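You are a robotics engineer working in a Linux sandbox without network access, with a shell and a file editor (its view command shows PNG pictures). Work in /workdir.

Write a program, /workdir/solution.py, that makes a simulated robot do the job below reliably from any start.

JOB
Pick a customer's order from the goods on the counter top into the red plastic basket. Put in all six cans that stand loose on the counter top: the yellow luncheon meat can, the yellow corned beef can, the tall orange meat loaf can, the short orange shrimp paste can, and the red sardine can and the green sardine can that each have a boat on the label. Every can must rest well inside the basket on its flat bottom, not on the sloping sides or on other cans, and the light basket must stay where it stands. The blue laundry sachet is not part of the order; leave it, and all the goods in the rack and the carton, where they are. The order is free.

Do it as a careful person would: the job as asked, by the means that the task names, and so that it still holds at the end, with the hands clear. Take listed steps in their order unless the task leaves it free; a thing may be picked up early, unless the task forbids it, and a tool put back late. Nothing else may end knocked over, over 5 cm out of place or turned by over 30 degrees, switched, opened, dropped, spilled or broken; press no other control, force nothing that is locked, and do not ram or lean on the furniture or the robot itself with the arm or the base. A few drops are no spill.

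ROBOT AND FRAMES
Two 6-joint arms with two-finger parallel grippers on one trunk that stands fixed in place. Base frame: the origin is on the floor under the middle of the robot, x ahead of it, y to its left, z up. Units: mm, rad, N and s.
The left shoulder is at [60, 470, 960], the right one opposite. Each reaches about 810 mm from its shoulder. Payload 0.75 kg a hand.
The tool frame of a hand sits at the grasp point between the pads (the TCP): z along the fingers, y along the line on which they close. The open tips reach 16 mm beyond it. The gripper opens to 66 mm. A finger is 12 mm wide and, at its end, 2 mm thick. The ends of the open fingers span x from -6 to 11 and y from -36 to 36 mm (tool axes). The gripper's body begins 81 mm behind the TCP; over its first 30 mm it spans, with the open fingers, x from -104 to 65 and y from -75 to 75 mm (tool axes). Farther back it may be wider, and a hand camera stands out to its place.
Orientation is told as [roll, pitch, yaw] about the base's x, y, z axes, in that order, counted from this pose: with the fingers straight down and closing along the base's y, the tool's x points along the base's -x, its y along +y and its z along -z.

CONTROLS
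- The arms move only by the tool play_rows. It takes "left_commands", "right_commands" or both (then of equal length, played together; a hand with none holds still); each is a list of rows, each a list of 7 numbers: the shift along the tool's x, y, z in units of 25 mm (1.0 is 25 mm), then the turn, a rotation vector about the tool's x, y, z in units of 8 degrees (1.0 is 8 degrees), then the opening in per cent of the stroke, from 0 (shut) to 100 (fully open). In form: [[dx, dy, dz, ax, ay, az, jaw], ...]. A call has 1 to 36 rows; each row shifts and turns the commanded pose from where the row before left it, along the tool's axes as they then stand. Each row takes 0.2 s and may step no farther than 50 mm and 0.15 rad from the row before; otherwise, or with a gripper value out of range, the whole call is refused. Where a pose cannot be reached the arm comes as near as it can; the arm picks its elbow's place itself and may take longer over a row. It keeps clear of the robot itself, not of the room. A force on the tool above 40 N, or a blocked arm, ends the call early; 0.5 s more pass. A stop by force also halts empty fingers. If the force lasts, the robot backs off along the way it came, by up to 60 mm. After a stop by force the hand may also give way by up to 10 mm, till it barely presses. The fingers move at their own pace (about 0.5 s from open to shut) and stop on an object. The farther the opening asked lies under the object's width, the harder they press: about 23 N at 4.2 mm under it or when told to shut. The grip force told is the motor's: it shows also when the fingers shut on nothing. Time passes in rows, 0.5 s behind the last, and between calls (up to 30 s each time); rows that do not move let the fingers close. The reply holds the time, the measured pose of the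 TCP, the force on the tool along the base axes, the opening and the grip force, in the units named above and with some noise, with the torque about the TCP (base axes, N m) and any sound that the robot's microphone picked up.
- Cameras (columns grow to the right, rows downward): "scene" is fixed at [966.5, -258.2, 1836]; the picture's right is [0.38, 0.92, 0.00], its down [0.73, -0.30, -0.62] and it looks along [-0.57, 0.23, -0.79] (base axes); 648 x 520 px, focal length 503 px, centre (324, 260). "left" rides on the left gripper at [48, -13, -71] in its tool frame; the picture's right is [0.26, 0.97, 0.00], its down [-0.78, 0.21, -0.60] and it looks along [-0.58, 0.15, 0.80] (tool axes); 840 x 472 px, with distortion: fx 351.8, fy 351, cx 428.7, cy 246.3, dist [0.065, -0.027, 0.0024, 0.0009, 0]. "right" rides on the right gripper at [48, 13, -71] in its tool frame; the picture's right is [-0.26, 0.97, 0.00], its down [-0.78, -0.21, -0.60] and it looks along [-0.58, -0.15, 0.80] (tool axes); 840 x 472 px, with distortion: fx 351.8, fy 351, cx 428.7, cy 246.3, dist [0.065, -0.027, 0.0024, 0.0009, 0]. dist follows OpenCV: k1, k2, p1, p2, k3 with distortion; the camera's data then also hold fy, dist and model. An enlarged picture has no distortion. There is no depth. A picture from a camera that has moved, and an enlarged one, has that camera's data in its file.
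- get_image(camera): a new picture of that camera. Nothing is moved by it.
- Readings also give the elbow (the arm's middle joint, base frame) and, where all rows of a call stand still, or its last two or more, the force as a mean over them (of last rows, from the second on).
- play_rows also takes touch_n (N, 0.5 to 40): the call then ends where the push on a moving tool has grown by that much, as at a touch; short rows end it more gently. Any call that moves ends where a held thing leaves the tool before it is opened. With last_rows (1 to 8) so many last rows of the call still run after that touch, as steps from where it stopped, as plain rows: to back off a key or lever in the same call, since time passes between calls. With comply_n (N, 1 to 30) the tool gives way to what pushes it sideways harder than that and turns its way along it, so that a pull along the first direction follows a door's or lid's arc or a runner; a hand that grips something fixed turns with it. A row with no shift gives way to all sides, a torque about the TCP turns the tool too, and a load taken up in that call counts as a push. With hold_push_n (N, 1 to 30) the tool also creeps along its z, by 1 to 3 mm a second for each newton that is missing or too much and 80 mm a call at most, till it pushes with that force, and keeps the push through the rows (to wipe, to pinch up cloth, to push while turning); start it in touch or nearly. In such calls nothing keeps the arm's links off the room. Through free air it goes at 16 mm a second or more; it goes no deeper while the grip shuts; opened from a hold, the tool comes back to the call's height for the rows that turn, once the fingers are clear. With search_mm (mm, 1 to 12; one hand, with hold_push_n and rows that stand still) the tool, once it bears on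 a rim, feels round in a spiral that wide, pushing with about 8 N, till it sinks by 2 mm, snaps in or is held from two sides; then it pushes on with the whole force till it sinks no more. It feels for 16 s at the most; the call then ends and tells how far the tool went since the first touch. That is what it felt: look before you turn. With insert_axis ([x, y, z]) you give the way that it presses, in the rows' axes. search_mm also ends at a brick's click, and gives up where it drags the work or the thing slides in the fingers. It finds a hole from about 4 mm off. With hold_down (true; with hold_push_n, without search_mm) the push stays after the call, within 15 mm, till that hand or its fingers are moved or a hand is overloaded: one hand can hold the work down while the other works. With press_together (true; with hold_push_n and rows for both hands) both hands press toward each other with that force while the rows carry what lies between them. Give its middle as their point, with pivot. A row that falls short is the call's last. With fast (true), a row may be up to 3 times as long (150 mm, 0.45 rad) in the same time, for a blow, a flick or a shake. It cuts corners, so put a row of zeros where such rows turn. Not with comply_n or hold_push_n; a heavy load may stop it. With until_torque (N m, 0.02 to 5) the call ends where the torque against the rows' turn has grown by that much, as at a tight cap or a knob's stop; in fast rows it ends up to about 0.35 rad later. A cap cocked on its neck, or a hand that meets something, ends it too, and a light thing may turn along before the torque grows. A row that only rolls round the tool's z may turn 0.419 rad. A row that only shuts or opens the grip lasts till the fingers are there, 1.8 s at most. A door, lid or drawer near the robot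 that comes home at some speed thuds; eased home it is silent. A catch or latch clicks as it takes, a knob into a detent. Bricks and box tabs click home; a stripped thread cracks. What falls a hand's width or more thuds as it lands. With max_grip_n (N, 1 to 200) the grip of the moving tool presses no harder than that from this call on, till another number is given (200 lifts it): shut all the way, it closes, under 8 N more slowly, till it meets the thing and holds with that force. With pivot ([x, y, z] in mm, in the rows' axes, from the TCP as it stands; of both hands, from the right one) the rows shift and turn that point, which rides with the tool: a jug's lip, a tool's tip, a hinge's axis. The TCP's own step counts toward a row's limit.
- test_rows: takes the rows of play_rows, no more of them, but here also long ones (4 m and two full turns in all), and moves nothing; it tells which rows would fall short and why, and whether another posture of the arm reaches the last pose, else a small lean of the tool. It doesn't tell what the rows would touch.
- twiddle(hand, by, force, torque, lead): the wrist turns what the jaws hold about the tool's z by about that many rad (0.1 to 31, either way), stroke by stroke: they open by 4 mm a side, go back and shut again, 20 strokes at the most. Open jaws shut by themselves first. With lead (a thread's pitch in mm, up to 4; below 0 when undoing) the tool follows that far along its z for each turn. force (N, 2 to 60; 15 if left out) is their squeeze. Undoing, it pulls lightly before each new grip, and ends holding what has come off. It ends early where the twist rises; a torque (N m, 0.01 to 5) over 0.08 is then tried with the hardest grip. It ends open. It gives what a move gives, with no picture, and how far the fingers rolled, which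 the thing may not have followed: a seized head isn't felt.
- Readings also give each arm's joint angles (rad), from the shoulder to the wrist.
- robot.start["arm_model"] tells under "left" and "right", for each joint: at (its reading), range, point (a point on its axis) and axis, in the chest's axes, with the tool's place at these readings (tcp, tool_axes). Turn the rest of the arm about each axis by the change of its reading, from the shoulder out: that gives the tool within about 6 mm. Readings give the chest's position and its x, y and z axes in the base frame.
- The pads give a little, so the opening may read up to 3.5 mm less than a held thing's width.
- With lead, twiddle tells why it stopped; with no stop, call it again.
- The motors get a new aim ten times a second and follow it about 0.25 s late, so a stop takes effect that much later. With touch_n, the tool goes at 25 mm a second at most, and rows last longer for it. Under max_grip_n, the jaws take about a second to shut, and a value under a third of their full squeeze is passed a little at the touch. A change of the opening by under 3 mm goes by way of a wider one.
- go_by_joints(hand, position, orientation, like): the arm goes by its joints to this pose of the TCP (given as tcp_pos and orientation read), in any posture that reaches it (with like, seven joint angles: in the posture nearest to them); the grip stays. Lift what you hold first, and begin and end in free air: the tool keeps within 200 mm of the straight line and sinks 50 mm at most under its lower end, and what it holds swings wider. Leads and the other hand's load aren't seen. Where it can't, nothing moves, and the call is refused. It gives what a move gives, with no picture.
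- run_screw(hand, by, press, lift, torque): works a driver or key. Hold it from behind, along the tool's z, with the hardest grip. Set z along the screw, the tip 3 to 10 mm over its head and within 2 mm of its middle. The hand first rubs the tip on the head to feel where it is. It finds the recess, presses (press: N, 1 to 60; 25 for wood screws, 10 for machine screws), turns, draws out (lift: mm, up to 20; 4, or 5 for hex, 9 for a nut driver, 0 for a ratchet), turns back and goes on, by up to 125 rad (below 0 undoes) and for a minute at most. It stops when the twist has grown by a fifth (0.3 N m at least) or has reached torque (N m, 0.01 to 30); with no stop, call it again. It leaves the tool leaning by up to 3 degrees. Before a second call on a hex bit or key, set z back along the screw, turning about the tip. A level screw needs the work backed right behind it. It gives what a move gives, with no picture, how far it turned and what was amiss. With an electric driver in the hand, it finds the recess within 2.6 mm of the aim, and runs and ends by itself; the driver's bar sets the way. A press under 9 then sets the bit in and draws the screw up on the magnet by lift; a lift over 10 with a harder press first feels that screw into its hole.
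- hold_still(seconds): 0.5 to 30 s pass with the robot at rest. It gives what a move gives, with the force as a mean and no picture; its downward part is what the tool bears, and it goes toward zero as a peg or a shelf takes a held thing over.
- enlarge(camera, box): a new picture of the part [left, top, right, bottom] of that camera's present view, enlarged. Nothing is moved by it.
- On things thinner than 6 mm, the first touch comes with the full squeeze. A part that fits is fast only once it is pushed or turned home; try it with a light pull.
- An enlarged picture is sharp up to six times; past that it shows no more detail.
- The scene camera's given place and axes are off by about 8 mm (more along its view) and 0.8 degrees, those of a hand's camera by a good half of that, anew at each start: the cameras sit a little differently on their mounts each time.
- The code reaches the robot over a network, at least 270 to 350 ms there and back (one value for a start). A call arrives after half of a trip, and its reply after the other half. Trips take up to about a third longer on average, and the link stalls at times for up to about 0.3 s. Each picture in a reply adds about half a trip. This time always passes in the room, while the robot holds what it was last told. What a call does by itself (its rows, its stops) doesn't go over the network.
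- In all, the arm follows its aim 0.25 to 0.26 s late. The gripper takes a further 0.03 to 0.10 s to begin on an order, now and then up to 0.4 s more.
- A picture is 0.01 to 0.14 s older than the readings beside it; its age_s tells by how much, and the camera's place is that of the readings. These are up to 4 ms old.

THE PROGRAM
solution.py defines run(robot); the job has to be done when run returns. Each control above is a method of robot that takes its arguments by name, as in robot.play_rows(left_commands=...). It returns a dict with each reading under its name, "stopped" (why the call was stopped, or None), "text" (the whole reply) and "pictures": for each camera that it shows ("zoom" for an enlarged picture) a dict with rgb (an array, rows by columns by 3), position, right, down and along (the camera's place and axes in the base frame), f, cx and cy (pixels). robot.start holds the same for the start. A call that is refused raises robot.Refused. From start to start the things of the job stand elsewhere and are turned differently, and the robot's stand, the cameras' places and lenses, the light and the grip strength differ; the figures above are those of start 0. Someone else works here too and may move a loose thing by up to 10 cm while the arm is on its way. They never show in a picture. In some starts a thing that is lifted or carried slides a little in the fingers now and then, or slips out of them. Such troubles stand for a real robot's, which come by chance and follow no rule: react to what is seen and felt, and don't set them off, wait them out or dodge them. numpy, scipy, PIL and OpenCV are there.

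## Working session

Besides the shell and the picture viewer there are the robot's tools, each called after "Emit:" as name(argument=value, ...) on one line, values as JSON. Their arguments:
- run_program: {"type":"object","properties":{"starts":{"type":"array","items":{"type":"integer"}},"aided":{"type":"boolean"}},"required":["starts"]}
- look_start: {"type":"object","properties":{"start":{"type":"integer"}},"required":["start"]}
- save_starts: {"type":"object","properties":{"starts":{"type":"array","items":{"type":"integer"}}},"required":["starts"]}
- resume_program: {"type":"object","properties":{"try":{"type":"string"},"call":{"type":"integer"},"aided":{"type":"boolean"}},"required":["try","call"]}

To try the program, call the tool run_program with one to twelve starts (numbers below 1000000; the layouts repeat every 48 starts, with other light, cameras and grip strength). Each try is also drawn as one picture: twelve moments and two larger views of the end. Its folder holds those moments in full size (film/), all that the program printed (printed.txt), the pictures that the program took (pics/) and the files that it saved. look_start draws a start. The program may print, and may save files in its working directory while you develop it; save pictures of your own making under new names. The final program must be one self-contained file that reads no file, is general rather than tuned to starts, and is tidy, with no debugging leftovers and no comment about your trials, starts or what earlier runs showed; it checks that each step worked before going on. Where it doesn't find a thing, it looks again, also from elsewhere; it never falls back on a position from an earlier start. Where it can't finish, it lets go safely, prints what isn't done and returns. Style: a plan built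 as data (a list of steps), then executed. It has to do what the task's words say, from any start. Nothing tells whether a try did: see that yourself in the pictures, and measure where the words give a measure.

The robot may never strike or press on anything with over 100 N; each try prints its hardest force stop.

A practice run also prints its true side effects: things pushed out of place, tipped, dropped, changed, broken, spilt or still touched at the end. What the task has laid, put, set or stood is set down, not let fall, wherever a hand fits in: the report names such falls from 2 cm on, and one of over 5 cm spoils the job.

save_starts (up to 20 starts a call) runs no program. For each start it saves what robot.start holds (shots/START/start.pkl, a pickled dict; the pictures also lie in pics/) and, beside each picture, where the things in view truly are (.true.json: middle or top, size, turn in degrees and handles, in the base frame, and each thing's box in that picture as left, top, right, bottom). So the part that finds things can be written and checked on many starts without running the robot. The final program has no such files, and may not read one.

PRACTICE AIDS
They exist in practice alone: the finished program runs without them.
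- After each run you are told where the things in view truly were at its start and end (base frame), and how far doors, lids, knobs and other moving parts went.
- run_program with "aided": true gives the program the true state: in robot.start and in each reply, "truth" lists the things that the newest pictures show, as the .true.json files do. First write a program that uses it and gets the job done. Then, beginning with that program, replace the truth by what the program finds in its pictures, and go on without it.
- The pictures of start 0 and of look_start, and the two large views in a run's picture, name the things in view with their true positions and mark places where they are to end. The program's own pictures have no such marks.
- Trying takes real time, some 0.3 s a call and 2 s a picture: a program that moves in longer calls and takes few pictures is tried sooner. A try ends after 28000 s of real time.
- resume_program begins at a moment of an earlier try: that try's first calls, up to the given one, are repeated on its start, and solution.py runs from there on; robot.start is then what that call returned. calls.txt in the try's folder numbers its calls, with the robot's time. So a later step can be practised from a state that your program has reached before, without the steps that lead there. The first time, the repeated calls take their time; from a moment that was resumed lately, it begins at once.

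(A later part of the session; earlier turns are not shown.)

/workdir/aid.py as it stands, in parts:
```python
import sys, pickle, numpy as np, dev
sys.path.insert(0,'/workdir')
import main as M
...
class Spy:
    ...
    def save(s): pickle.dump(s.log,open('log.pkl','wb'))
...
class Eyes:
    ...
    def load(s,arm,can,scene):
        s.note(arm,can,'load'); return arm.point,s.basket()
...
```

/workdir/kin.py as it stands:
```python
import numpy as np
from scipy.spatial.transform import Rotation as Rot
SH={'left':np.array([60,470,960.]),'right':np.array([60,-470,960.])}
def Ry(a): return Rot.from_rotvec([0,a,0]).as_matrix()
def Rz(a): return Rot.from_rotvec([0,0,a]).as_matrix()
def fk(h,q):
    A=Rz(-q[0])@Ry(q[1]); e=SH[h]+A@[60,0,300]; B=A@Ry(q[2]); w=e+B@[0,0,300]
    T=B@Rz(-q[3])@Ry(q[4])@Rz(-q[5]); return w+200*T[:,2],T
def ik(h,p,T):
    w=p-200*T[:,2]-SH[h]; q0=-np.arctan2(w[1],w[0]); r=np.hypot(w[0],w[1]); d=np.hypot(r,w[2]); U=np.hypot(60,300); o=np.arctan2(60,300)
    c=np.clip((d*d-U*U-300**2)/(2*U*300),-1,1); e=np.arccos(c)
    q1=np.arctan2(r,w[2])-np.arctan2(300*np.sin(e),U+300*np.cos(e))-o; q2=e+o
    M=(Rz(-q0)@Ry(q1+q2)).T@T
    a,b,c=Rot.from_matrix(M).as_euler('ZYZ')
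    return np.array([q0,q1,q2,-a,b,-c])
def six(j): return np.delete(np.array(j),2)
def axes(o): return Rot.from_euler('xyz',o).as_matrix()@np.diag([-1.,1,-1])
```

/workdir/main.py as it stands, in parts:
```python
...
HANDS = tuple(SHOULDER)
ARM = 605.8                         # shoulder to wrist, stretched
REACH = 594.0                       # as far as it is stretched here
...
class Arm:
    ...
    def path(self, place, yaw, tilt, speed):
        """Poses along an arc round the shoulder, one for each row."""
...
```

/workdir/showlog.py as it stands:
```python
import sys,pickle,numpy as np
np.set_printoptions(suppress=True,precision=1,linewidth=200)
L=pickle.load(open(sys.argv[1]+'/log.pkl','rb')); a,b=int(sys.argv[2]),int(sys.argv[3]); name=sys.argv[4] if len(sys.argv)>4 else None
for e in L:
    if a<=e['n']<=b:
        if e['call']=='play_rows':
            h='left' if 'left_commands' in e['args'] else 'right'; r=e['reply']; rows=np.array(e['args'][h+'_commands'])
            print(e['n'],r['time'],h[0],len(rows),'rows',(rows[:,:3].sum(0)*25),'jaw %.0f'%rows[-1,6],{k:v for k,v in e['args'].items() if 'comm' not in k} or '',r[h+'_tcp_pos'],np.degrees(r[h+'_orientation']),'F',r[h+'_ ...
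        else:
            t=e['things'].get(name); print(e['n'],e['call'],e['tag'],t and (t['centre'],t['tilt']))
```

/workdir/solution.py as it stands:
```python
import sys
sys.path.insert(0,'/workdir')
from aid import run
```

```bash
cd /workdir; python3 - <<'E'
import pickle,numpy as np
np.set_printoptions(suppress=True,precision=3,linewidth=200)
for s in range(0,36,3):
    S=pickle.load(open(f'shots/{s}/start.pkl','rb'))
    print(s,*[(S[h+'_tcp_pos'],S[h+'_orientation']) for h in('left','right')])
E
cat > /tmp/lagfit.py <<'E'
import pickle,numpy as np,sys
sys.path.insert(0,'/workdir')
from kin import *
rows=[]
for run,s in(('006_start0',0),('008_start2',2),('008_start9',9),('008_start10',10),('008_start14',14)):
  S=pickle.load(open(f'shots/{s}/start.pkl','rb')); L=pickle.load(open(f'runs/{run}/log.pkl','rb'))
  for h in('left','right'):
    sg=np.array([1,1,1,1,1,1]) if h=='left' else np.array([-1,1,1,-1,1,-1])
    p=np.array(S[h+'_tcp_pos']); T=axes([0,0,0]); qp=ik(h,p,T); qr0=qp
    for e in L:
        if e['call']!='play_rows' or h+'_commands' not in e['args']: continue
        if e['reply']['stopped'] or any('out of reach' in k for k in e['reply']): break
        d=np.zeros(6)
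        for r in np.array(e['args'][h+'_commands']):
            p=p+T@r[:3]*25; T=T@Rot.from_rotvec(r[3:6]*np.radians(8)).as_matrix(); qc=ik(h,p,T)
            dq=qc-qp; d=np.where((np.sign(dq)==np.sign(d))|(abs(dq)<1e-6),d+dq,dq); qp=qc
        qr=six(e['reply'][h+'_joint angles'])*sg
        rows.append(np.r_[s,h=='left',e['reply'][h+'_grip_width']<56,qr,d,qr-qc,np.hypot(*(p-SH[h])[:2])])
R=np.array(rows); np.save('/tmp/lag.npy',R)
import cv2
im=np.full((600,1500,3),255,np.uint8)
for j in range(6):
    ox,oy=(j%3)*500,(j//3)*300+150
    cv2.line(im,(ox,oy),(ox+480,oy),(0,0,0)); 
    for v in(-40,-20,20,40): cv2.line(im,(ox,oy-v*2),(ox+480,oy-v*2),(220,220,220))
    cv2.putText(im,'q%d'%j,(ox+5,oy-120),0,.6,(0,0,0))
    for r in R:
        if abs(r[9+j])>0.05: cv2.circle(im,(int(ox+r[21]*0.6),int(oy-r[15+j]*2000)),4 if r[2] else 2,(0,0,255) if r[9+j]>0 else (255,0,0),1 if r[2] else -1)
cv2.imwrite('/workdir/v/lag.png',im)
E
python3 /tmp/lagfit.py
```

```text
0 ([299.0, 190.8, 1193.5], [0.007, 0.007, -0.002]) ([300.6, -470.1, 1157.9], [-0.002, 0.009, 0.004])
3 ([300.6, 469.7, 1189.1], [0.0, 0.007, 0.002]) ([242.0, -669.3, 1185.5], [0.019, 0.018, -0.002])
6 ([265.5, 234.7, 1193.5], [0.007, 0.007, -0.001]) ([300.3, -469.5, 1158.6], [0.002, 0.005, -0.002])
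9 ([301.0, 470.2, 1190.7], [0.0, 0.007, -0.002]) ([261.6, -125.0, 1192.3], [-0.01, 0.005, 0.0])
12 ([300.9, 470.0, 1188.9], [0.0, 0.007, 0.003]) ([261.2, -126.8, 1192.9], [-0.011, 0.005, 0.0])
15 ([300.8, 470.0, 1187.6], [0.002, 0.005, 0.002]) ([264.3, -119.9, 1192.0], [-0.009, 0.004, 0.002])
18 ([300.1, 470.3, 1158.0], [0.0, 0.007, 0.0]) ([300.4, -469.3, 1158.5], [0.002, 0.005, -0.002])
21 ([300.1, 469.5, 1157.5], [0.0, 0.009, 0.002]) ([300.4, -470.3, 1158.4], [-0.002, 0.007, 0.004])
24 ([300.6, 470.0, 1158.0], [0.002, 0.005, 0.002]) ([300.4, -469.7, 1157.7], [0.002, 0.009, 0.0])
27 ([300.8, 470.1, 1190.5], [0.002, 0.007, 0.002]) ([283.9, -212.5, 1193.4], [-0.009, 0.005, 0.0])
30 ([292.4, 299.8, 1193.5], [0.007, 0.007, 0.0]) ([300.6, -469.3, 1158.3], [0.002, 0.007, -0.004])
33 ([258.8, 132.6, 1192.6], [0.01, 0.005, 0.0]) ([300.3, -469.6, 1158.5], [0.002, 0.005, 0.002])Traceback (most recent call last):
  File "/tmp/lagfit.py", line 11, in <module>
    if e['call']!='play_rows' or h+'_commands' not in e['args']: continue
       ~^^^^^^^^
TypeError: tuple indices must be integers or slices, not str
```

View /workdir/v/lag.png

```text
The path /workdir/v/lag.png does not exist. Please provide a valid path.
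```

```bash
cd /workdir; sed -i "s/('006_start0',0),//" /tmp/lagfit.py; python3 /tmp/lagfit.py
```

```text
(no output)
```

View /workdir/v/lag.png

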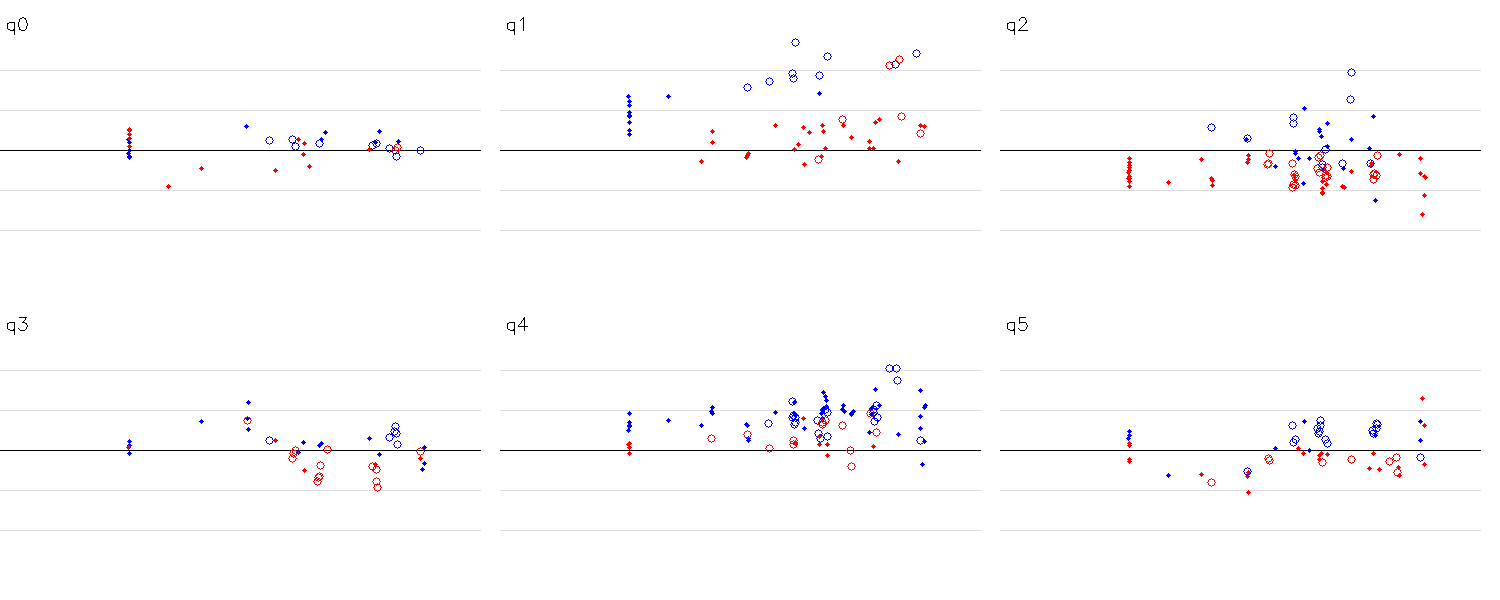

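```bash
cd /workdir; cat > exp1.py <<'E'
import sys,pickle,numpy as np
sys.path.insert(0,'/workdir')
from kin import *
np.set_printoptions(suppress=True,precision=1,linewidth=200)
def run(robot):
    rng=np.random.default_rng(1); out=[]
    for h in('left','right'):
        sg=np.array([1,1,1,1,1,1]) if h=='left' else np.array([-1,1,1,-1,1,-1]); side=1 if h=='left' else -1
        S=robot.start; p=np.array(S[h+'_tcp_pos']); o=S[h+'_orientation']
        try:
            r=robot.go_by_joints(hand=h,position=p.tolist(),orientation=o,like=S[h+'_joint angles']); print(h,'sync ok',r['time'],np.array(r[h+'_tcp_pos'])-p, r['text'][:300].replace('\n','|') if h=='left' else '')
        except robot.Refused as e: print('refused',e)
        qc=ik(h,p,axes(o))
        def move(q,n=None):
            nonlocal qc
            n=n or int(max(abs(q-qc).max()/0.05,1))+1; qs=np.linspace(qc,q,n+1); rows=[]
            for a,b in zip(qs,qs[1:]):
                (pa,Ta),(pb,Tb)=fk(h,a),fk(h,b); rows.append(np.r_[Ta.T@(pb-pa)/25,Rot.from_matrix(Ta.T@Tb).as_rotvec()/np.radians(8),100].tolist())
            for i in range(0,len(rows),36): r=robot.play_rows(**{h+'_commands':rows[i:i+36]})
            bad=r['stopped'] or [k for k in r if 'out of reach' in k]
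            if bad: print('BAD',bad)
            qr=six(r[h+'_joint angles'])*sg; out.append(np.r_[side,q,q-qc,qr,r[h+'_contact_force']]); qc=q
        for reach,tilt in((250,.1),(400,.3),(500,.2),(580,.3),(650,.6),(700,.9)):
            b=-side*0.35; pos=SH[h]+[reach*np.cos(b),reach*np.sin(b),185]
            q=ik(h,pos,axes([0,-tilt,b+0.3*rng.normal()])); move(q)
            if q[2]<0.4: print('stretched',reach,q)
            for k in range(4):
                d=rng.choice([-1,1],6)*0.035
                move(q+d); move(q-d)
                for _ in range(2 if k%2 else 0): move(qc-d/7,1)
            if reach==580:
                move(q)
                for _ in range(12): move(qc-0.005,1)
                for _ in range(12): move(qc+0.005,1)
        move(ik(h,SH[h]+[300,0,200],axes([0,0,0])))
    np.save('lag.npy',out)
E
echo "from exp1 import run" > solution.py
```

```text
(no output)
```

Emit:
run_program(starts=[18,21,24], aided=true)

```text
start 18: the program crashed; ended at 0 s after 0 calls; force stops 0; side effects: none; picture: runs/009_start18/film.png
truly, at the start (base frame, mm): shrimp paste can middle [439.0, -225.0, 947.0], turned -4.0 degrees; plastic basket middle [450.0, -20.0, 963.0], turned -84.0 degrees; luncheon meat can middle [312.0, 266.0, 964.0], turned 6.0 degrees; boat-label sardine can middle [318.0, -314.0, 964.0], turned 107.0 degrees; boat-label sardine can middle [332.0, 181.0, 964.0], turned -30.0 degrees; corned beef can middle [372.0, 373.0, 964.0], turned -151.0 degrees; meat loaf can middle [450.0, -312.0, 964.0], turned 112.0 degrees; card drawer middle [448.0, 382.0, 848.0], slid to 0.0 (shut 0.0, open 280.0); sardine carton front flap middle [593.0, 350.0, 983.0], turned to 248.0 degrees (shut 0.0, open 252.0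); fish-label sardine can middle [648.0, 437.0, 968.0], turned -92.0 degrees; price card middle [630.0, -400.0, 920.0], turned -82.0 degrees; sardine carton left flap middle [705.0, 521.0, 1017.0], turned to 186.0 degrees (shut 0.0, open 194.0); cloth drawer middle [448.0, -191.0, 848.0], slid to 0.0 (shut 0.0, open 280.0); fish-label sardine can middle [705.0, 437.0, 968.0], turned -163.0 degrees
truly, at the end (base frame, mm): shrimp paste can middle [439.0, -225.0, 947.0], turned -4.0 degrees; plastic basket middle [450.0, -20.0, 963.0], turned -84.0 degrees; luncheon meat can middle [312.0, 266.0, 964.0], turned 6.0 degrees; boat-label sardine can middle [318.0, -314.0, 964.0], turned 107.0 degrees; boat-label sardine can middle [332.0, 181.0, 964.0], turned -30.0 degrees; corned beef can middle [372.0, 373.0, 964.0], turned -151.0 degrees; meat loaf can middle [450.0, -312.0, 964.0], turned 112.0 degrees; card drawer middle [448.0, 382.0, 848.0], slid to 0.0 (shut 0.0, open 280.0); sardine carton front flap middle [593.0, 350.0, 983.0], turned to 248.0 degrees (shut 0.0, open 252.0); fish-label sardine can middle [648.0, 437.0, 968.0], turned -92.0 degrees; price card middle [630.0, -400.0, 920.0], turned -82.0 degrees; sardine carton left flap middle [705.0, 521.0, 1017.0], turned to 186.0 degrees (shut 0.0, open 194.0); cloth drawer middle [448.0, -191.0, 848.0], slid to 0.0 (shut 0.0, open 280.0); fish-label sardine can middle [705.0, 437.0, 968.0], turned -163.0 degrees
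truly, parts that move: card drawer slides from 0 (shut) to 280 (open) mm: 0 at the start, 0 to 0 on the way, 0 at the end; sardine carton front flap turns from 0 (shut) to 252 (open) degrees: 248 at the start, 248 to 248 on the way, 248 at the end; sardine carton left flap turns from 0 (shut) to 194 (open) degrees: 186 at the start, 186 to 186 on the way, 186 at the end; cloth drawer slides from 0 (shut) to 280 (open) mm: 0 at the start, 0 to 0 on the way, 0 at the end
Traceback (most recent call last):
  File "solution.py", line 1, in <module>
    from exp1 import run
ModuleNotFoundError: No module named 'exp1'

start 21: the program crashed; ended at 0 s after 0 calls; force stops 0; side effects: none; picture: runs/009_start21/film.png
truly, at the start (base frame, mm): shrimp paste can middle [572.0, -248.0, 947.0], turned -31.0 degrees; plastic basket middle [407.0, 37.0, 963.0], turned 175.0 degrees; luncheon meat can middle [418.0, 307.0, 964.0], turned 86.0 degrees; boat-label sardine can middle [348.0, -259.0, 964.0], turned 133.0 degrees; boat-label sardine can middle [497.0, 375.0, 964.0], turned 80.0 degrees; corned beef can middle [324.0, 334.0, 964.0], turned -120.0 degrees; meat loaf can middle [448.0, -443.0, 964.0], turned 104.0 degrees; card drawer middle [448.0, 382.0, 848.0], slid to 0.0 (shut 0.0, open 280.0); sardine carton front flap middle [593.0, 350.0, 983.0], turned to 248.0 degrees (shut 0.0, open 252.0); fish-label sardine can middle [648.0, 437.0, 968.0], turned -92.0 degrees; price card middle [630.0, -400.0, 920.0], turned -82.0 degrees; red basket handle middle [413.0, 101.0, 1010.0], turned to -0.0 degrees (shut 0.0, open 180.0); sardine carton left flap middle [705.0, 521.0, 1017.0], turned to 186.0 degrees (shut 0.0, open 194.0);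 fish-label sardine can middle [705.0, 437.0, 968.0], turned -163.0 degrees; coin middle [600.0, 710.0, 921.0], turned -90.0 degrees
truly, at the end (base frame, mm): shrimp paste can middle [572.0, -248.0, 947.0], turned -31.0 degrees; plastic basket middle [407.0, 37.0, 963.0], turned 175.0 degrees; luncheon meat can middle [418.0, 307.0, 964.0], turned 86.0 degrees; boat-label sardine can middle [348.0, -259.0, 964.0], turned 133.0 degrees; boat-label sardine can middle [497.0, 375.0, 964.0], turned 80.0 degrees; corned beef can middle [324.0, 334.0, 964.0], turned -120.0 degrees; meat loaf can middle [448.0, -443.0, 964.0], turned 104.0 degrees; card drawer middle [448.0, 382.0, 848.0], slid to 0.0 (shut 0.0, open 280.0); sardine carton front flap middle [593.0, 350.0, 983.0], turned to 248.0 degrees (shut 0.0, open 252.0); fish-label sardine can middle [648.0, 437.0, 968.0], turned -92.0 degrees; price card middle [630.0, -400.0, 920.0], turned -82.0 degrees; red basket handle middle [413.0, 101.0, 1010.0], turned to -0.0 degrees (shut 0.0, open 180.0); sardine carton left flap middle [705.0, 521.0, 1017.0], turned to 186.0 degrees (shut 0.0, open 194.0); fish-label sardine can middle [705.0, 437.0, 968.0], turned -163.0 degrees; coin middle [600.0, 710.0, 921.0], turned -90.0 degrees
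truly, parts that move: card drawer slides from 0 (shut) to 280 (open) mm: 0 at the start, 0 to 0 on the way, 0 at the end; sardine carton front flap turns from 0 (shut) to 252 (open) degrees: 248 at the start, 248 to 248 on the way, 248 at the end; red basket handle turns from 0 (shut) to 180 (open) degrees: -0 at the start, -0 to -0 on the way, -0 at the end; sardine carton left flap turns from 0 (shut) to 194 (open) degrees: 186 at the start, 186 to 186 on the way, 186 at the end
Traceback (most recent call last):
  File "solution.py", line 1, in <module>
    from exp1 import run
ModuleNotFoundError: No module named 'exp1'

start 24: the program crashed; ended at 0 s after 0 calls; force stops 0; side effects: none; picture: runs/009_start24/film.png
truly, at the start (base frame, mm): shrimp paste can middle [561.0, -285.0, 947.0], turned -106.0 degrees; plastic basket middle [381.0, -80.0, 963.0], turned 81.0 degrees; luncheon meat can middle [326.0, 329.0, 964.0], turned -15.0 degrees; boat-label sardine can middle [324.0, -307.0, 964.0], turned 159.0 degrees; boat-label sardine can middle [514.0, 208.0, 964.0], turned 31.0 degrees; corned beef can middle [485.0, 422.0, 964.0], turned 7.0 degrees; meat loaf can middle [434.0, -310.0, 964.0], turned -131.0 degrees; sardine carton front flap middle [593.0, 450.0, 983.0], turned to 248.0 degrees (shut 0.0, open 252.0); card drawer middle [448.0, 482.0, 848.0], slid to 0.0 (shut 0.0, open 280.0); fish-label sardine can middle [648.0, 537.0, 968.0], turned -92.0 degrees; red basket handle middle [444.0, -91.0, 1010.0], turned to -0.0 degrees (shut 0.0, open 180.0); price card middle [630.0, -300.0, 920.0], turned -82.0 degrees; fish-label sardine can middle [705.0, 479.0, 968.0], turned 19.0 degrees
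truly, at the end (base frame, mm): shrimp paste can middle [561.0, -285.0, 947.0], turned -106.0 degrees; plastic basket middle [381.0, -80.0, 963.0], turned 81.0 degrees; luncheon meat can middle [326.0, 329.0, 964.0], turned -15.0 degrees; boat-label sardine can middle [324.0, -307.0, 964.0], turned 159.0 degrees; boat-label sardine can middle [514.0, 208.0, 964.0], turned 31.0 degrees; corned beef can middle [485.0, 422.0, 964.0], turned 7.0 degrees; meat loaf can middle [434.0, -310.0, 964.0], turned -131.0 degrees; sardine carton front flap middle [593.0, 450.0, 983.0], turned to 248.0 degrees (shut 0.0, open 252.0); card drawer middle [448.0, 482.0, 848.0], slid to 0.0 (shut 0.0, open 280.0); fish-label sardine can middle [648.0, 537.0, 968.0], turned -92.0 degrees; red basket handle middle [444.0, -91.0, 1010.0], turned to -0.0 degrees (shut 0.0, open 180.0); price card middle [630.0, -300.0, 920.0], turned -82.0 degrees; fish-label sardine can middle [705.0, 479.0, 968.0], turned 19.0 degrees
truly, parts that move: sardine carton front flap turns from 0 (shut) to 252 (open) degrees: 248 at the start, 248 to 248 on the way, 248 at the end; card drawer slides from 0 (shut) to 280 (open) mm: 0 at the start, 0 to 0 on the way, 0 at the end; red basket handle turns from 0 (shut) to 180 (open) degrees: -0 at the start, -0 to -0 on the way, -0 at the end
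Traceback (most recent call last):
  File "solution.py", line 1, in <module>
    from exp1 import run
ModuleNotFoundError: No module named 'exp1'
```

```bash
cd /workdir; cat > use.sh <<'E'
printf "import sys\nsys.path.insert(0,'/workdir')\nfrom $1 import run\n" > /workdir/solution.py
E
sh use.sh exp1; cat solution.py
```

```text
import sys
sys.path.insert(0,'/workdir')
from exp1 import run
```

Emit:
run_program(starts=[18,21], aided=true)

```text
start 18: the program crashed; ended at 125 s after 100 calls; force stops 0; side effects: none; picture: runs/010_start18/film.png
truly, at the start (base frame, mm): shrimp paste can middle [439.0, -225.0, 947.0], turned -4.0 degrees; plastic basket middle [450.0, -20.0, 963.0], turned -84.0 degrees; luncheon meat can middle [312.0, 266.0, 964.0], turned 6.0 degrees; boat-label sardine can middle [318.0, -314.0, 964.0], turned 107.0 degrees; boat-label sardine can middle [332.0, 181.0, 964.0], turned -30.0 degrees; corned beef can middle [372.0, 373.0, 964.0], turned -151.0 degrees; meat loaf can middle [450.0, -312.0, 964.0], turned 112.0 degrees; card drawer middle [448.0, 382.0, 848.0], slid to 0.0 (shut 0.0, open 280.0); sardine carton front flap middle [593.0, 350.0, 983.0], turned to 248.0 degrees (shut 0.0, open 252.0); fish-label sardine can middle [648.0, 437.0, 968.0], turned -92.0 degrees; price card middle [630.0, -400.0, 920.0], turned -82.0 degrees; sardine carton left flap middle [705.0, 521.0, 1017.0], turned to 186.0 degrees (shut 0.0, open 194.0); cloth drawer middle [448.0, -191.0, 848.0], slid to 0.0 (shut 0.0, open 280.0); fish-label sardine can middle [705.0, 437.0, 968.0], turned -163.0 degrees
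truly, at the end (base frame, mm): shrimp paste can middle [439.0, -225.0, 947.0], turned -4.0 degrees; plastic basket middle [450.0, -20.0, 963.0], turned -84.0 degrees; luncheon meat can middle [312.0, 266.0, 964.0], turned 6.0 degrees; boat-label sardine can middle [318.0, -314.0, 964.0], turned 107.0 degrees; boat-label sardine can middle [332.0, 181.0, 964.0], turned -30.0 degrees; corned beef can middle [372.0, 373.0, 964.0], turned -151.0 degrees; meat loaf can middle [450.0, -312.0, 964.0], turned 112.0 degrees; fish-label sardine can middle [705.0, 263.0, 968.0], turned 92.0 degrees; fish-label sardine can middle [705.0, 321.0, 968.0], turned 2.0 degrees; sardine carton right flap middle [705.0, 179.0, 1017.0], turned to 186.0 degrees (shut 0.0, open 194.0); fish-label sardine can middle [762.0, 263.0, 968.0], turned -88.0 degrees; fish-label sardine can middle [762.0, 321.0, 968.0], turned 18.0 degrees; sardine carton middle [705.0, 350.0, 970.0], turned -90.0 degrees; fish-label sardine can middle [705.0, 379.0, 968.0], turned 19.0 degrees; fish-label sardine can middle [762.0, 379.0, 968.0], turned -171.0 degrees; sardine carton back flap middle [845.0, 350.0, 1016.0], turned to 192.0 degrees (shut 0.0, open 196.0)
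truly, parts that move: card drawer slides from 0 (shut) to 280 (open) mm: 0 at the start, 0 to 0 on the way, 0 at the end; sardine carton front flap turns from 0 (shut) to 252 (open) degrees: 248 at the start, 248 to 248 on the way, 248 at the end; sardine carton left flap turns from 0 (shut) to 194 (open) degrees: 186 at the start, 186 to 186 on the way, 186 at the end; cloth drawer slides from 0 (shut) to 280 (open) mm: 0 at the start, 0 to 0 on the way, 0 at the end; red basket handle turns from 0 (shut) to 180 (open) degrees: -0 at the start, -0 to -0 on the way, -0 at the end; sardine carton right flap turns from 0 (shut) to 194 (open) degrees: 186 at the start, 186 to 186 on the way, 186 at the end; sardine carton back flap turns from 0 (shut) to 196 (open) degrees: 192 at the start, 192 to 192 on the way, 192 at the end
left sync ok 1.0 [ 0.   0.4 -0.1] time: 1.0|left_tcp_pos: [300.1, 470.7, 1157.9]|left_orientation: [0.0, 0.007, 0.0]|left_contact_force: [0.9, 0.8, 3.5]|left_moment: [-0.03, -0.05, -0.04]|left_grip_width: 66.2|left_finger_force: 0.1|left_joint angles: [-0.002, -0.337, 0.0, 1.587, 0.0, 1.901, -0.003]|left_elbow: [16.1, 469.1, 1262.1]
stretched 580 [ 0.4  0.7  0.2 -0.   1.9  0. ]
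stretched 650 [ 0.3  0.8  0.2  0.2  1.6 -0.2]
stretched 700 [ 0.4  0.9  0.2 -0.1  1.2  0.1]
Traceback (most recent call last):
  File "/workdir/exp1.py", line 29, in run
    move(q+d); move(q-d)
               ~~~~^^^^^
  File "/workdir/exp1.py", line 19, in move
    for i in range(0,len(rows),36): r=robot.play_rows(**{h+'_commands':rows[i:i+36]})
                                      ~~~~~~~~~~~~~~~^^^^^^^^^^^^^^^^^^^^^^^^^^^^^^^^
Refused: row 1 steps farther than a row can; nothing moved

start 21: the program crashed; ended at 132 s after 100 calls; force stops 0; side effects: none; picture: runs/010_start21/film.png
truly, at the start (base frame, mm): shrimp paste can middle [572.0, -248.0, 947.0], turned -31.0 degrees; plastic basket middle [407.0, 37.0, 963.0], turned 175.0 degrees; luncheon meat can middle [418.0, 307.0, 964.0], turned 86.0 degrees; boat-label sardine can middle [348.0, -259.0, 964.0], turned 133.0 degrees; boat-label sardine can middle [497.0, 375.0, 964.0], turned 80.0 degrees; corned beef can middle [324.0, 334.0, 964.0], turned -120.0 degrees; meat loaf can middle [448.0, -443.0, 964.0], turned 104.0 degrees; card drawer middle [448.0, 382.0, 848.0], slid to 0.0 (shut 0.0, open 280.0); sardine carton front flap middle [593.0, 350.0, 983.0], turned to 248.0 degrees (shut 0.0, open 252.0); fish-label sardine can middle [648.0, 437.0, 968.0], turned -92.0 degrees; price card middle [630.0, -400.0, 920.0], turned -82.0 degrees; red basket handle middle [413.0, 101.0, 1010.0], turned to -0.0 degrees (shut 0.0, open 180.0); sardine carton left flap middle [705.0, 521.0, 1017.0], turned to 186.0 degrees (shut 0.0, open 194.0); fish-label sardine can middle [705.0, 437.0, 968.0], turned -163.0 degrees; coin middle [600.0, 710.0, 921.0], turned -90.0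 degrees
truly, at the end (base frame, mm): shrimp paste can middle [572.0, -248.0, 947.0], turned -31.0 degrees; plastic basket middle [407.0, 37.0, 963.0], turned 175.0 degrees; luncheon meat can middle [418.0, 307.0, 964.0], turned 86.0 degrees; boat-label sardine can middle [348.0, -259.0, 964.0], turned 133.0 degrees; boat-label sardine can middle [497.0, 375.0, 964.0], turned 80.0 degrees; corned beef can middle [324.0, 334.0, 964.0], turned -120.0 degrees; meat loaf can middle [448.0, -443.0, 964.0], turned 104.0 degrees; sardine carton right flap middle [705.0, 179.0, 1017.0], turned to 186.0 degrees (shut 0.0, open 194.0); fish-label sardine can middle [705.0, 263.0, 968.0], turned 92.0 degrees; fish-label sardine can middle [762.0, 263.0, 968.0], turned -88.0 degrees; fish-label sardine can middle [705.0, 321.0, 968.0], turned 2.0 degrees; fish-label sardine can middle [762.0, 321.0, 968.0], turned 18.0 degrees; sardine carton middle [705.0, 350.0, 970.0], turned -90.0 degrees; fish-label sardine can middle [705.0, 379.0, 968.0], turned 19.0 degrees; fish-label sardine can middle [762.0, 379.0, 968.0], turned -171.0 degrees; sardine carton back flap middle [845.0, 350.0, 1016.0], turned to 192.0 degrees (shut 0.0, open 196.0)
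truly, parts that move: card drawer slides from 0 (shut) to 280 (open) mm: 0 at the start, 0 to 0 on the way, 0 at the end; sardine carton front flap turns from 0 (shut) to 252 (open) degrees: 248 at the start, 248 to 248 on the way, 248 at the end; red basket handle turns from 0 (shut) to 180 (open) degrees: -0 at the start, -0 to -0 on the way, -0 at the end; sardine carton left flap turns from 0 (shut) to 194 (open) degrees: 186 at the start, 186 to 186 on the way, 186 at the end; sardine carton right flap turns from 0 (shut) to 194 (open) degrees: 186 at the start, 186 to 186 on the way, 186 at the end; sardine carton back flap turns from 0 (shut) to 196 (open) degrees: 192 at the start, 192 to 192 on the way, 192 at the end
left sync ok 1.0 [ 0.  -0.1 -0.1] time: 1.0|left_tcp_pos: [300.1, 469.4, 1157.4]|left_orientation: [0.002, 0.009, 0.0]|left_contact_force: [0.7, 1.5, 6.5]|left_moment: [-0.01, -0.04, -0.08]|left_grip_width: 66.1|left_finger_force: 0.1|left_joint angles: [0.003, -0.335, 0.0, 1.587, -0.002, 1.901, 0.002]|left_elbow: [16.5, 473.2, 1261
stretched 580 [ 0.4  0.7  0.2 -0.   1.9  0. ]
stretched 650 [ 0.3  0.8  0.2  0.2  1.6 -0.2]
stretched 700 [ 0.4  0.9  0.2 -0.1  1.2  0.1]
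Traceback (most recent call last):
  File "/workdir/exp1.py", line 29, in run
    move(q+d); move(q-d)
               ~~~~^^^^^
  File "/workdir/exp1.py", line 19, in move
    for i in range(0,len(rows),36): r=robot.play_rows(**{h+'_commands':rows[i:i+36]})
                                      ~~~~~~~~~~~~~~~^^^^^^^^^^^^^^^^^^^^^^^^^^^^^^^^
Refused: row 1 steps farther than a row can; nothing moved
```

```bash
cd /workdir; sed -i 's/max()\/0.05,1/max()\/0.03,1/; s/np.sin(b),185\]/np.sin(b),150]/; s/((250,.1),(400,.3),(500,.2),(580,.3),(650,.6),(700,.9))/((250,.1),(400,.3),(480,.2),(540,.35),(600,.6),(670,.9))/; s/reach==580/reach==540/; s/        move(ik(h,SH\[h\]+\[300,0,200\],axes(\[0,0,0\])))/&; np.save("lag.npy",out)/' exp1.py; tail -4 exp1.py
```

```text
                for _ in range(12): move(qc-0.005,1)
                for _ in range(12): move(qc+0.005,1)
        move(ik(h,SH[h]+[300,0,200],axes([0,0,0]))); np.save("lag.npy",out)
    np.save('lag.npy',out)
```

Emit:
run_program(starts=[21], aided=true)

```text
start 21: the program ran to its end; ended at 316 s after 210 calls; force stops 0; side effects: none; picture: runs/011_start21/film.png
truly, at the start (base frame, mm): shrimp paste can middle [572.0, -248.0, 947.0], turned -31.0 degrees; plastic basket middle [407.0, 37.0, 963.0], turned 175.0 degrees; luncheon meat can middle [418.0, 307.0, 964.0], turned 86.0 degrees; boat-label sardine can middle [348.0, -259.0, 964.0], turned 133.0 degrees; boat-label sardine can middle [497.0, 375.0, 964.0], turned 80.0 degrees; corned beef can middle [324.0, 334.0, 964.0], turned -120.0 degrees; meat loaf can middle [448.0, -443.0, 964.0], turned 104.0 degrees; card drawer middle [448.0, 382.0, 848.0], slid to 0.0 (shut 0.0, open 280.0); sardine carton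 front flap middle [593.0, 350.0, 983.0], turned to 248.0 degrees (shut 0.0, open 252.0); fish-label sardine can middle [648.0, 437.0, 968.0], turned -92.0 degrees; price card middle [630.0, -400.0, 920.0], turned -82.0 degrees; red basket handle middle [413.0, 101.0, 1010.0], turned to -0.0 degrees (shut 0.0, open 180.0); sardine carton left flap middle [705.0, 521.0, 1017.0], turned to 186.0 degrees (shut 0.0, open 194.0); fish-label sardine can middle [705.0, 437.0, 968.0], turned -163.0 degrees; coin middle [600.0, 710.0, 921.0], turned -90.0 degrees
truly, at the end (base frame, mm): shrimp paste can middle [572.0, -248.0, 947.0], turned -31.0 degrees; plastic basket middle [407.0, 37.0, 963.0], turned 175.0 degrees; luncheon meat can middle [418.0, 307.0, 964.0], turned 86.0 degrees; boat-label sardine can middle [348.0, -259.0, 964.0], turned 133.0 degrees; boat-label sardine can middle [497.0, 375.0, 964.0], turned 80.0 degrees; corned beef can middle [324.0, 334.0, 964.0], turned -120.0 degrees; meat loaf can middle [448.0, -443.0, 964.0], turned 104.0 degrees; sardine carton front flap middle [593.0, 350.0, 983.0], turned to 248.0 degrees (shut 0.0, open 252.0); card drawer middle [448.0, 382.0, 848.0], slid to 0.0 (shut 0.0, open 280.0); fish-label sardine can middle [648.0, 437.0, 968.0], turned -92.0 degrees; price card middle [630.0, -400.0, 920.0], turned -82.0 degrees; sardine carton left flap middle [705.0, 521.0, 1017.0], turned to 186.0 degrees (shut 0.0, open 194.0); fish-label sardine can middle [705.0, 437.0, 968.0], turned -163.0 degrees; red basket handle middle [413.0, 101.0, 1010.0], turned to -0.0 degrees (shut 0.0, open 180.0); fish-label sardine can middle [705.0, 379.0, 968.0], turned 19.0 degrees; coin middle [600.0, 710.0, 921.0], turned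 -90.0 degrees
truly, parts that move: card drawer slides from 0 (shut) to 280 (open) mm: 0 at the start, 0 to 0 on the way, 0 at the end; sardine carton front flap turns from 0 (shut) to 252 (open) degrees: 248 at the start, 248 to 248 on the way, 248 at the end; red basket handle turns from 0 (shut) to 180 (open) degrees: -0 at the start, -0 to -0 on the way, -0 at the end; sardine carton left flap turns from 0 (shut) to 194 (open) degrees: 186 at the start, 186 to 186 on the way, 186 at the end; sardine carton right flap turns from 0 (shut) to 194 (open) degrees: 186 at the start, 186 to 186 on the way, 186 at the end; sardine carton back flap turns from 0 (shut) to 196 (open) degrees: 192 at the start, 192 to 192 on the way, 192 at the end
left sync ok 1.0 [ 0.  -0.1 -0.1] time: 1.0|left_tcp_pos: [300.1, 469.4, 1157.4]|left_orientation: [0.002, 0.009, 0.0]|left_contact_force: [0.7, 1.5, 6.4]|left_moment: [-0.01, -0.04, -0.08]|left_grip_width: 66.1|left_finger_force: 0.1|left_joint angles: [0.003, -0.335, 0.0, 1.587, -0.002, 1.901, 0.002]|left_elbow: [16.5, 473.2, 1261
right sync ok 156.8 [-0.3  0.2 -0.1]
```

```bash
cd /workdir; python3 - <<'E'
import numpy as np
from kin import *
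np.set_printoptions(suppress=True,precision=0,linewidth=200)
R=np.load('runs/011_start21/lag.npy'); side,q,d,qr=R[:,0],R[:,1:7],R[:,7:13],R[:,13:19]
reach=np.array([np.hypot(*(fk('left',a)[0]-SH['left'])[:2]) for a in q])
for s in(1,-1):
  for r0 in(250,400,480,540,600,670):
    m=(side==s)&(abs(reach-r0)<25)
    o=''
    for j in range(6):
        for sg in(1,-1):
            k=m&(d[:,j]*sg>0.06); e=1000*(qr-q)[k,j]; o+=' %4.0f±%-2.0f'%(e.mean(),e.std()) if k.any() else '    -   '
        o+='|'
    print(s,r0,o)
i=np.where((abs(abs(d)-0.005)<1e-6).all(1)&(side==1))[0]
print(1000*(qr-q)[i[0]-1:i[-1]+1].T)
E
```

```text
1 250    -7±1     6±2 |   -0±0    24±2 |   -5±2    15±0 |   -2±1     4±2 |   -2±2     8±1 |   -6±2     6±3 |
1 400    -3±1     3±2 |    2±3    33±1 |   -1±4    15±3 |   -4±3     2±4 |   -0±4     7±3 |   -3±3     2±3 |
1 480    -3±2     6±0 |    2±3    44±3 |   -6±4    21±4 |   -4±2     3±0 |   -2±4     5±3 |   -5±2     2±2 |
1 540    -1±2     5±2 |    5±1    38±3 |    3±5    28±7 |   -5±0     1±1 |  -11±4     5±2 |   -6±2     6±2 |
1 600    -1±0     3±2 |   -2±5    40±4 |   13±7    40±2 |   -4±2     2±1 |   -6±2    -4±3 |   -4±2     3±1 |
1 670    -3±0     0±4 |    3±4    41±5 |   13±0    33±9 |   -5±0     7±3 |  -14±4     8±7 |   -6±2     3±5 |
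-1 250    -3±2     2±1 |   -2±0    22±2 |   -1±2    12±3 |   -2±1     4±1 |   -4±2     7±2 |   -3±1     5±2 |
-1 400    -3±2     3±3 |    1±3    34±3 |    0±8    14±4 |   -2±3     6±0 |   -3±4     1±4 |   -3±3     5±4 |
-1 480    -2±2     3±1 |    3±2    44±0 |   -3±3    16±6 |   -2±2     5±2 |   -2±1     2±4 |   -4±4     5±1 |
-1 540    -2±2     1±1 |    6±1    45±4 |    1±2    11±7 |   -5±2     3±0 |   -4±2     7±1 |   -1±2     3±2 |
-1 600    -3±2     1±2 |    7±3    50±4 |   -2±7     8±6 |   -5±4     3±2 |   -3±5     7±3 |   -3±2     4±5 |
-1 670    -2±2     3±2 |    4±2    52±5 |   -2±2    12±12|   -6±2     4±1 |   -4±1     7±5 |   -1±4     3±2 |
[[ -8.  -3.  -4.   9.  -8.   0.   4.   2.  -2.  -5.   2.  -2.   5.  -3.   0.  -1.   0.  -5.   2.  -3.  -5.  -3.   4.  -3.   6.   1.  -5.  -3.  -1.   6.  -3.   6.  -1.  -1.  -3.   4.   3.  -1.  -1.
    4.   2.   2.  -3.   4.   1.   8.   6.   2.  -3.   2.   2.   5.   2.   3.   1.   1.   1.   2.  -0.   2.   1.  -2.  -2.  -3.  -1.  -1.  -1.  -2.   2.  -0.  -0.   1.   1.   3.   1.   5.   3.  -1.
   -1.  -2.   5.  -1.  -1.   1.   4.   2.  -3.   4.  -3.  -2.   4.   4.   3.  -5.  -2.  -0.  -3.  -3.  -0.]
 [ -0.  -0.  -1.  23.  -0.   2.  23.  23.  24.  -1.  31.   3.  34.   6.   6.   3.  15.  31.   1.  34.  34.  30.   5.  38.   1.   8.  47.  46.  44.  -2.  41.  40.   3.   7.   7.   5.  -6.  35.  33.
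    5.   9.   5.  14.  37.   7.  43.  40.  43.   5.  12.  17.  22.  27.  32.  37.  42.  47.  43.  46.  48.  46.  37.  31.  26.  21.  16.  11.   6.   2.   3.   1.   1.   8.   1.   6.  45.   3.  40.
   43.  46.  34.  -8.  -8.  36.  41.  41.  10.  47.   1.   8.  36.  40.  41.   0.  45.  42.   1.   2.   5.]
 [ 15.  16.  18.  -3.  15.  -3.  15.  16.  14.  20.  24.  -4.   1.  14.  10.  15.   5.   3.   3.  12.  13.  17.  16.  -9.  21.   9.  -9. -10.  -7.  28.  -2.  -0.  21.  12.  10.  19.  19.  36.  12.
   -2.   0.   4.  17.  28.  14.   7.  14.   9.  17.  15.  11.  15.   4.   4.   7.   3.   6.  10.  13.   9.   9.  11.  16.  11.   8.   3.  10.   9.   7.   8.   8.  10.   5.  26.  17.   7.  15.  38.
   24.  22.  10.  42.  42.  24.  19.  14.   7.  -0.  27.  13.  46.  32.  30.  13.  27.  23.  14.  15.  10.]
 [  0.  -5.  -1.  -3.   4.  -3.   6.   2.   5.  -0.   4.  -5.  -1.  -7.  -6.  -4.   8.  -5.  -3.   1.   4.   2.  -1.   3.  -4.   3.  -1.  -4.  -7.   1.   3.  -6.   3.   3.   6.  -4.  -1.   1.  -5.
    1.   2.   6.  -5.   3.  -5.  -1.  -1.   4.  -1.   1.   4.  -2.   3.   3.   3.   4.   2.   6.   7.   2.  -0.  -2.  -5.   2.  -5.  -3.  -2.   1.  -7.  -5.  -5.  -5.  -6.  -2.  -6.  -6.  -1.   3.
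    3.   4.  -2.  -4.  -4.   1.   1.   3.   9.  -7.   1.  -1.  -5.  -5.  -4.   9.  -5.  -3.   9.   7.   7.]
 [ -4.  -9.  -8.   7.  -0.   2.   7.   5.   6.   2.  -8.  10.   1.  10.  13.   7.  -4.  -5.   8.   4.   3.   1.  -2.  12.  -7.   8.   5.   1.  -0.  -4.   7.  -2.   1.   1.   4.   5.  -6. -15.  -1.
    6.   4.   1.  -8.  -8.   3.   3.  -3.   2.  -4.   4.   4.  -1.   7.   3.   1.   8.  10.   4.   7.  11.   7.  -3. -10.  -1.  -3.  -1.  -6.   0.  -3.  -5.  -5.  -4.   1.   1.  -3.  -7.  -1.  -5.
   -0.  -0.  -3.  -6.  -8.  -8. -13.   4.  17.  -2.   5.  -4. -18.  -9.  -9.  -1.   1.  -2. -11.  -6.  -5.]
 [  3.   6.   2.   3.  -8.   6.  -5.  -3.  -4.   2.   4.  -0.   7.  -1.   1.  -1.  -0.  -7.  -5.   2.   5.  -0.  -6.  -4.   3.  -8.  -1.  -1.   2.  -4.   4.  -1.  -4.  -6.  -9.  -4. -10.   3.  -8.
    6.   2.   0.  -4.  -6.  -1.   8.   4.  -1.  -6.  -3.  -1.   4.   2.   1.  -1.  -4.   1.  -1.  -3.  -3.  -2.  -5.  -2.  -3.  -3.  -1.   1.  -2.   2.  -3.  -1.  -3.  -3.   5.   3.  -2.   1.   3.
    3.   3.  -2.  -6.  -6.   2.   1.   1.  -8.  -5.   8.   2.  -3.  -6.  -8.  -0.   4.  -7.  -3.  -7.  -3.]]
```

```bash
cd /workdir; cat mont.py; python3 mont.py 3 1.0 v/m.png shots/{1,5,9,13,20,28}/pics/000_scene.png; ls runs/008_start2/pics | head -60 | tr '\n' ' '; python3 showlog.py runs/008_start2 0 45 | grep get_image | cut -c1-60 | tr '\n' ';'
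```

```text
import sys, numpy as np
from PIL import Image
def mont(files, cols, out, scale=1.0):
    ims=[Image.open(f).convert('RGB') for f in files]
    ims=[i.resize((int(i.width*scale),int(i.height*scale)),Image.LANCZOS) for i in ims]
    w=max(i.width for i in ims);h=max(i.height for i in ims)
    rows=(len(ims)+cols-1)//cols
    M=Image.new('RGB',(w*cols,h*rows))
    for k,i in enumerate(ims): M.paste(i,((k%cols)*w,(k//cols)*h))
    M.save(out)
if __name__=='__main__':
    mont(sys.argv[4:],int(sys.argv[1]),sys.argv[3],float(sys.argv[2]))
000_left.json 000_left.png 000_right.json 000_right.png 000_scene.json 000_scene.png 004_scene.json 004_scene.png 007_right.json 007_right.png 009_right.json 009_right.png 011_right.json 011_right.png 014_right.json 014_right.png 020_right.json 020_right.png 026_right.json 026_right.png 028_right.json 028_right.png 031_right.json 031_right.png 033_scene.json 033_scene.png 036_left.json 036_left.png 038_left.json 038_left.png 040_left.json 040_left.png 043_left.json 043_left.png 050_left.json 050_left.png 057_left.json 057_left.png 059_left.json 059_left.png 060_left.json 060_left.png 063_scene.json 063_scene.png 066_right.json 066_right.png 068_right.json 068_right.png 070_right.json 070_right.png 073_right.json 073_right.png 079_right.json 079_right.png 086_right.json 086_right.png 088_right.json 088_right.png 089_right.json 089_right.png 3 get_image survey None;5 get_image lid130 shrimp paste can None;7 get_image lid20 shrimp paste can None;9 get_image lid20 shrimp paste can None;11 get_image lid12 shrimp paste can None;16 get_image load shrimp paste can None;20 get_image down shrimp paste can None;22 get_image open shrimp paste can None;24 get_image left shrimp paste can None;26 get_image survey None;28 get_image lid130 corned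 beef can None;30 get_image lid20 corned beef can None;32 get_image lid20 corned beef can None;34 get_image lid12 corned beef can None;39 get_image load corned beef can None;45 get_image down corned beef can None;
```

View /workdir/v/m.png

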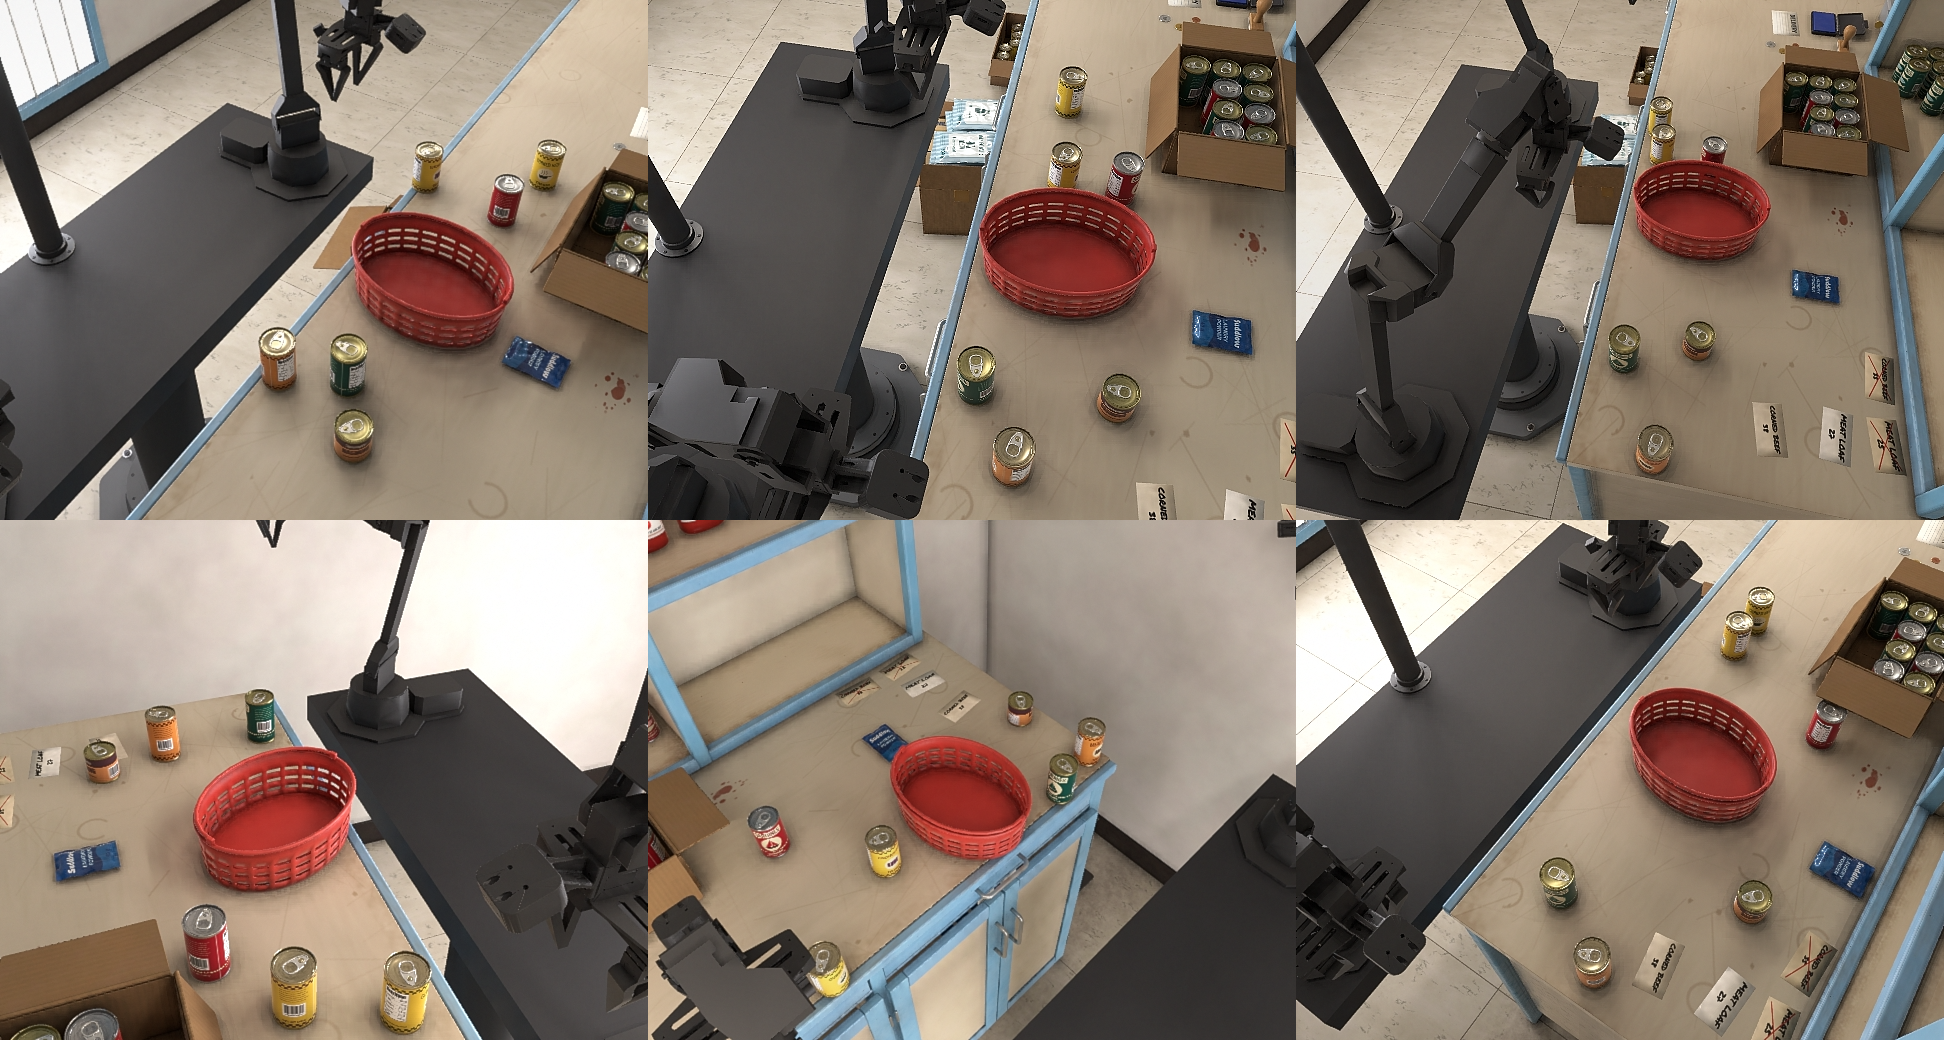

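```bash
cd /workdir; python3 mont.py 3 0.7 v/m.png runs/008_start2/pics/{007_right,009_right,011_right,014_right,020_right,026_right,031_right,036_left,040_left,050_left,057_left,079_right}.png
```

```text
(no output)
```

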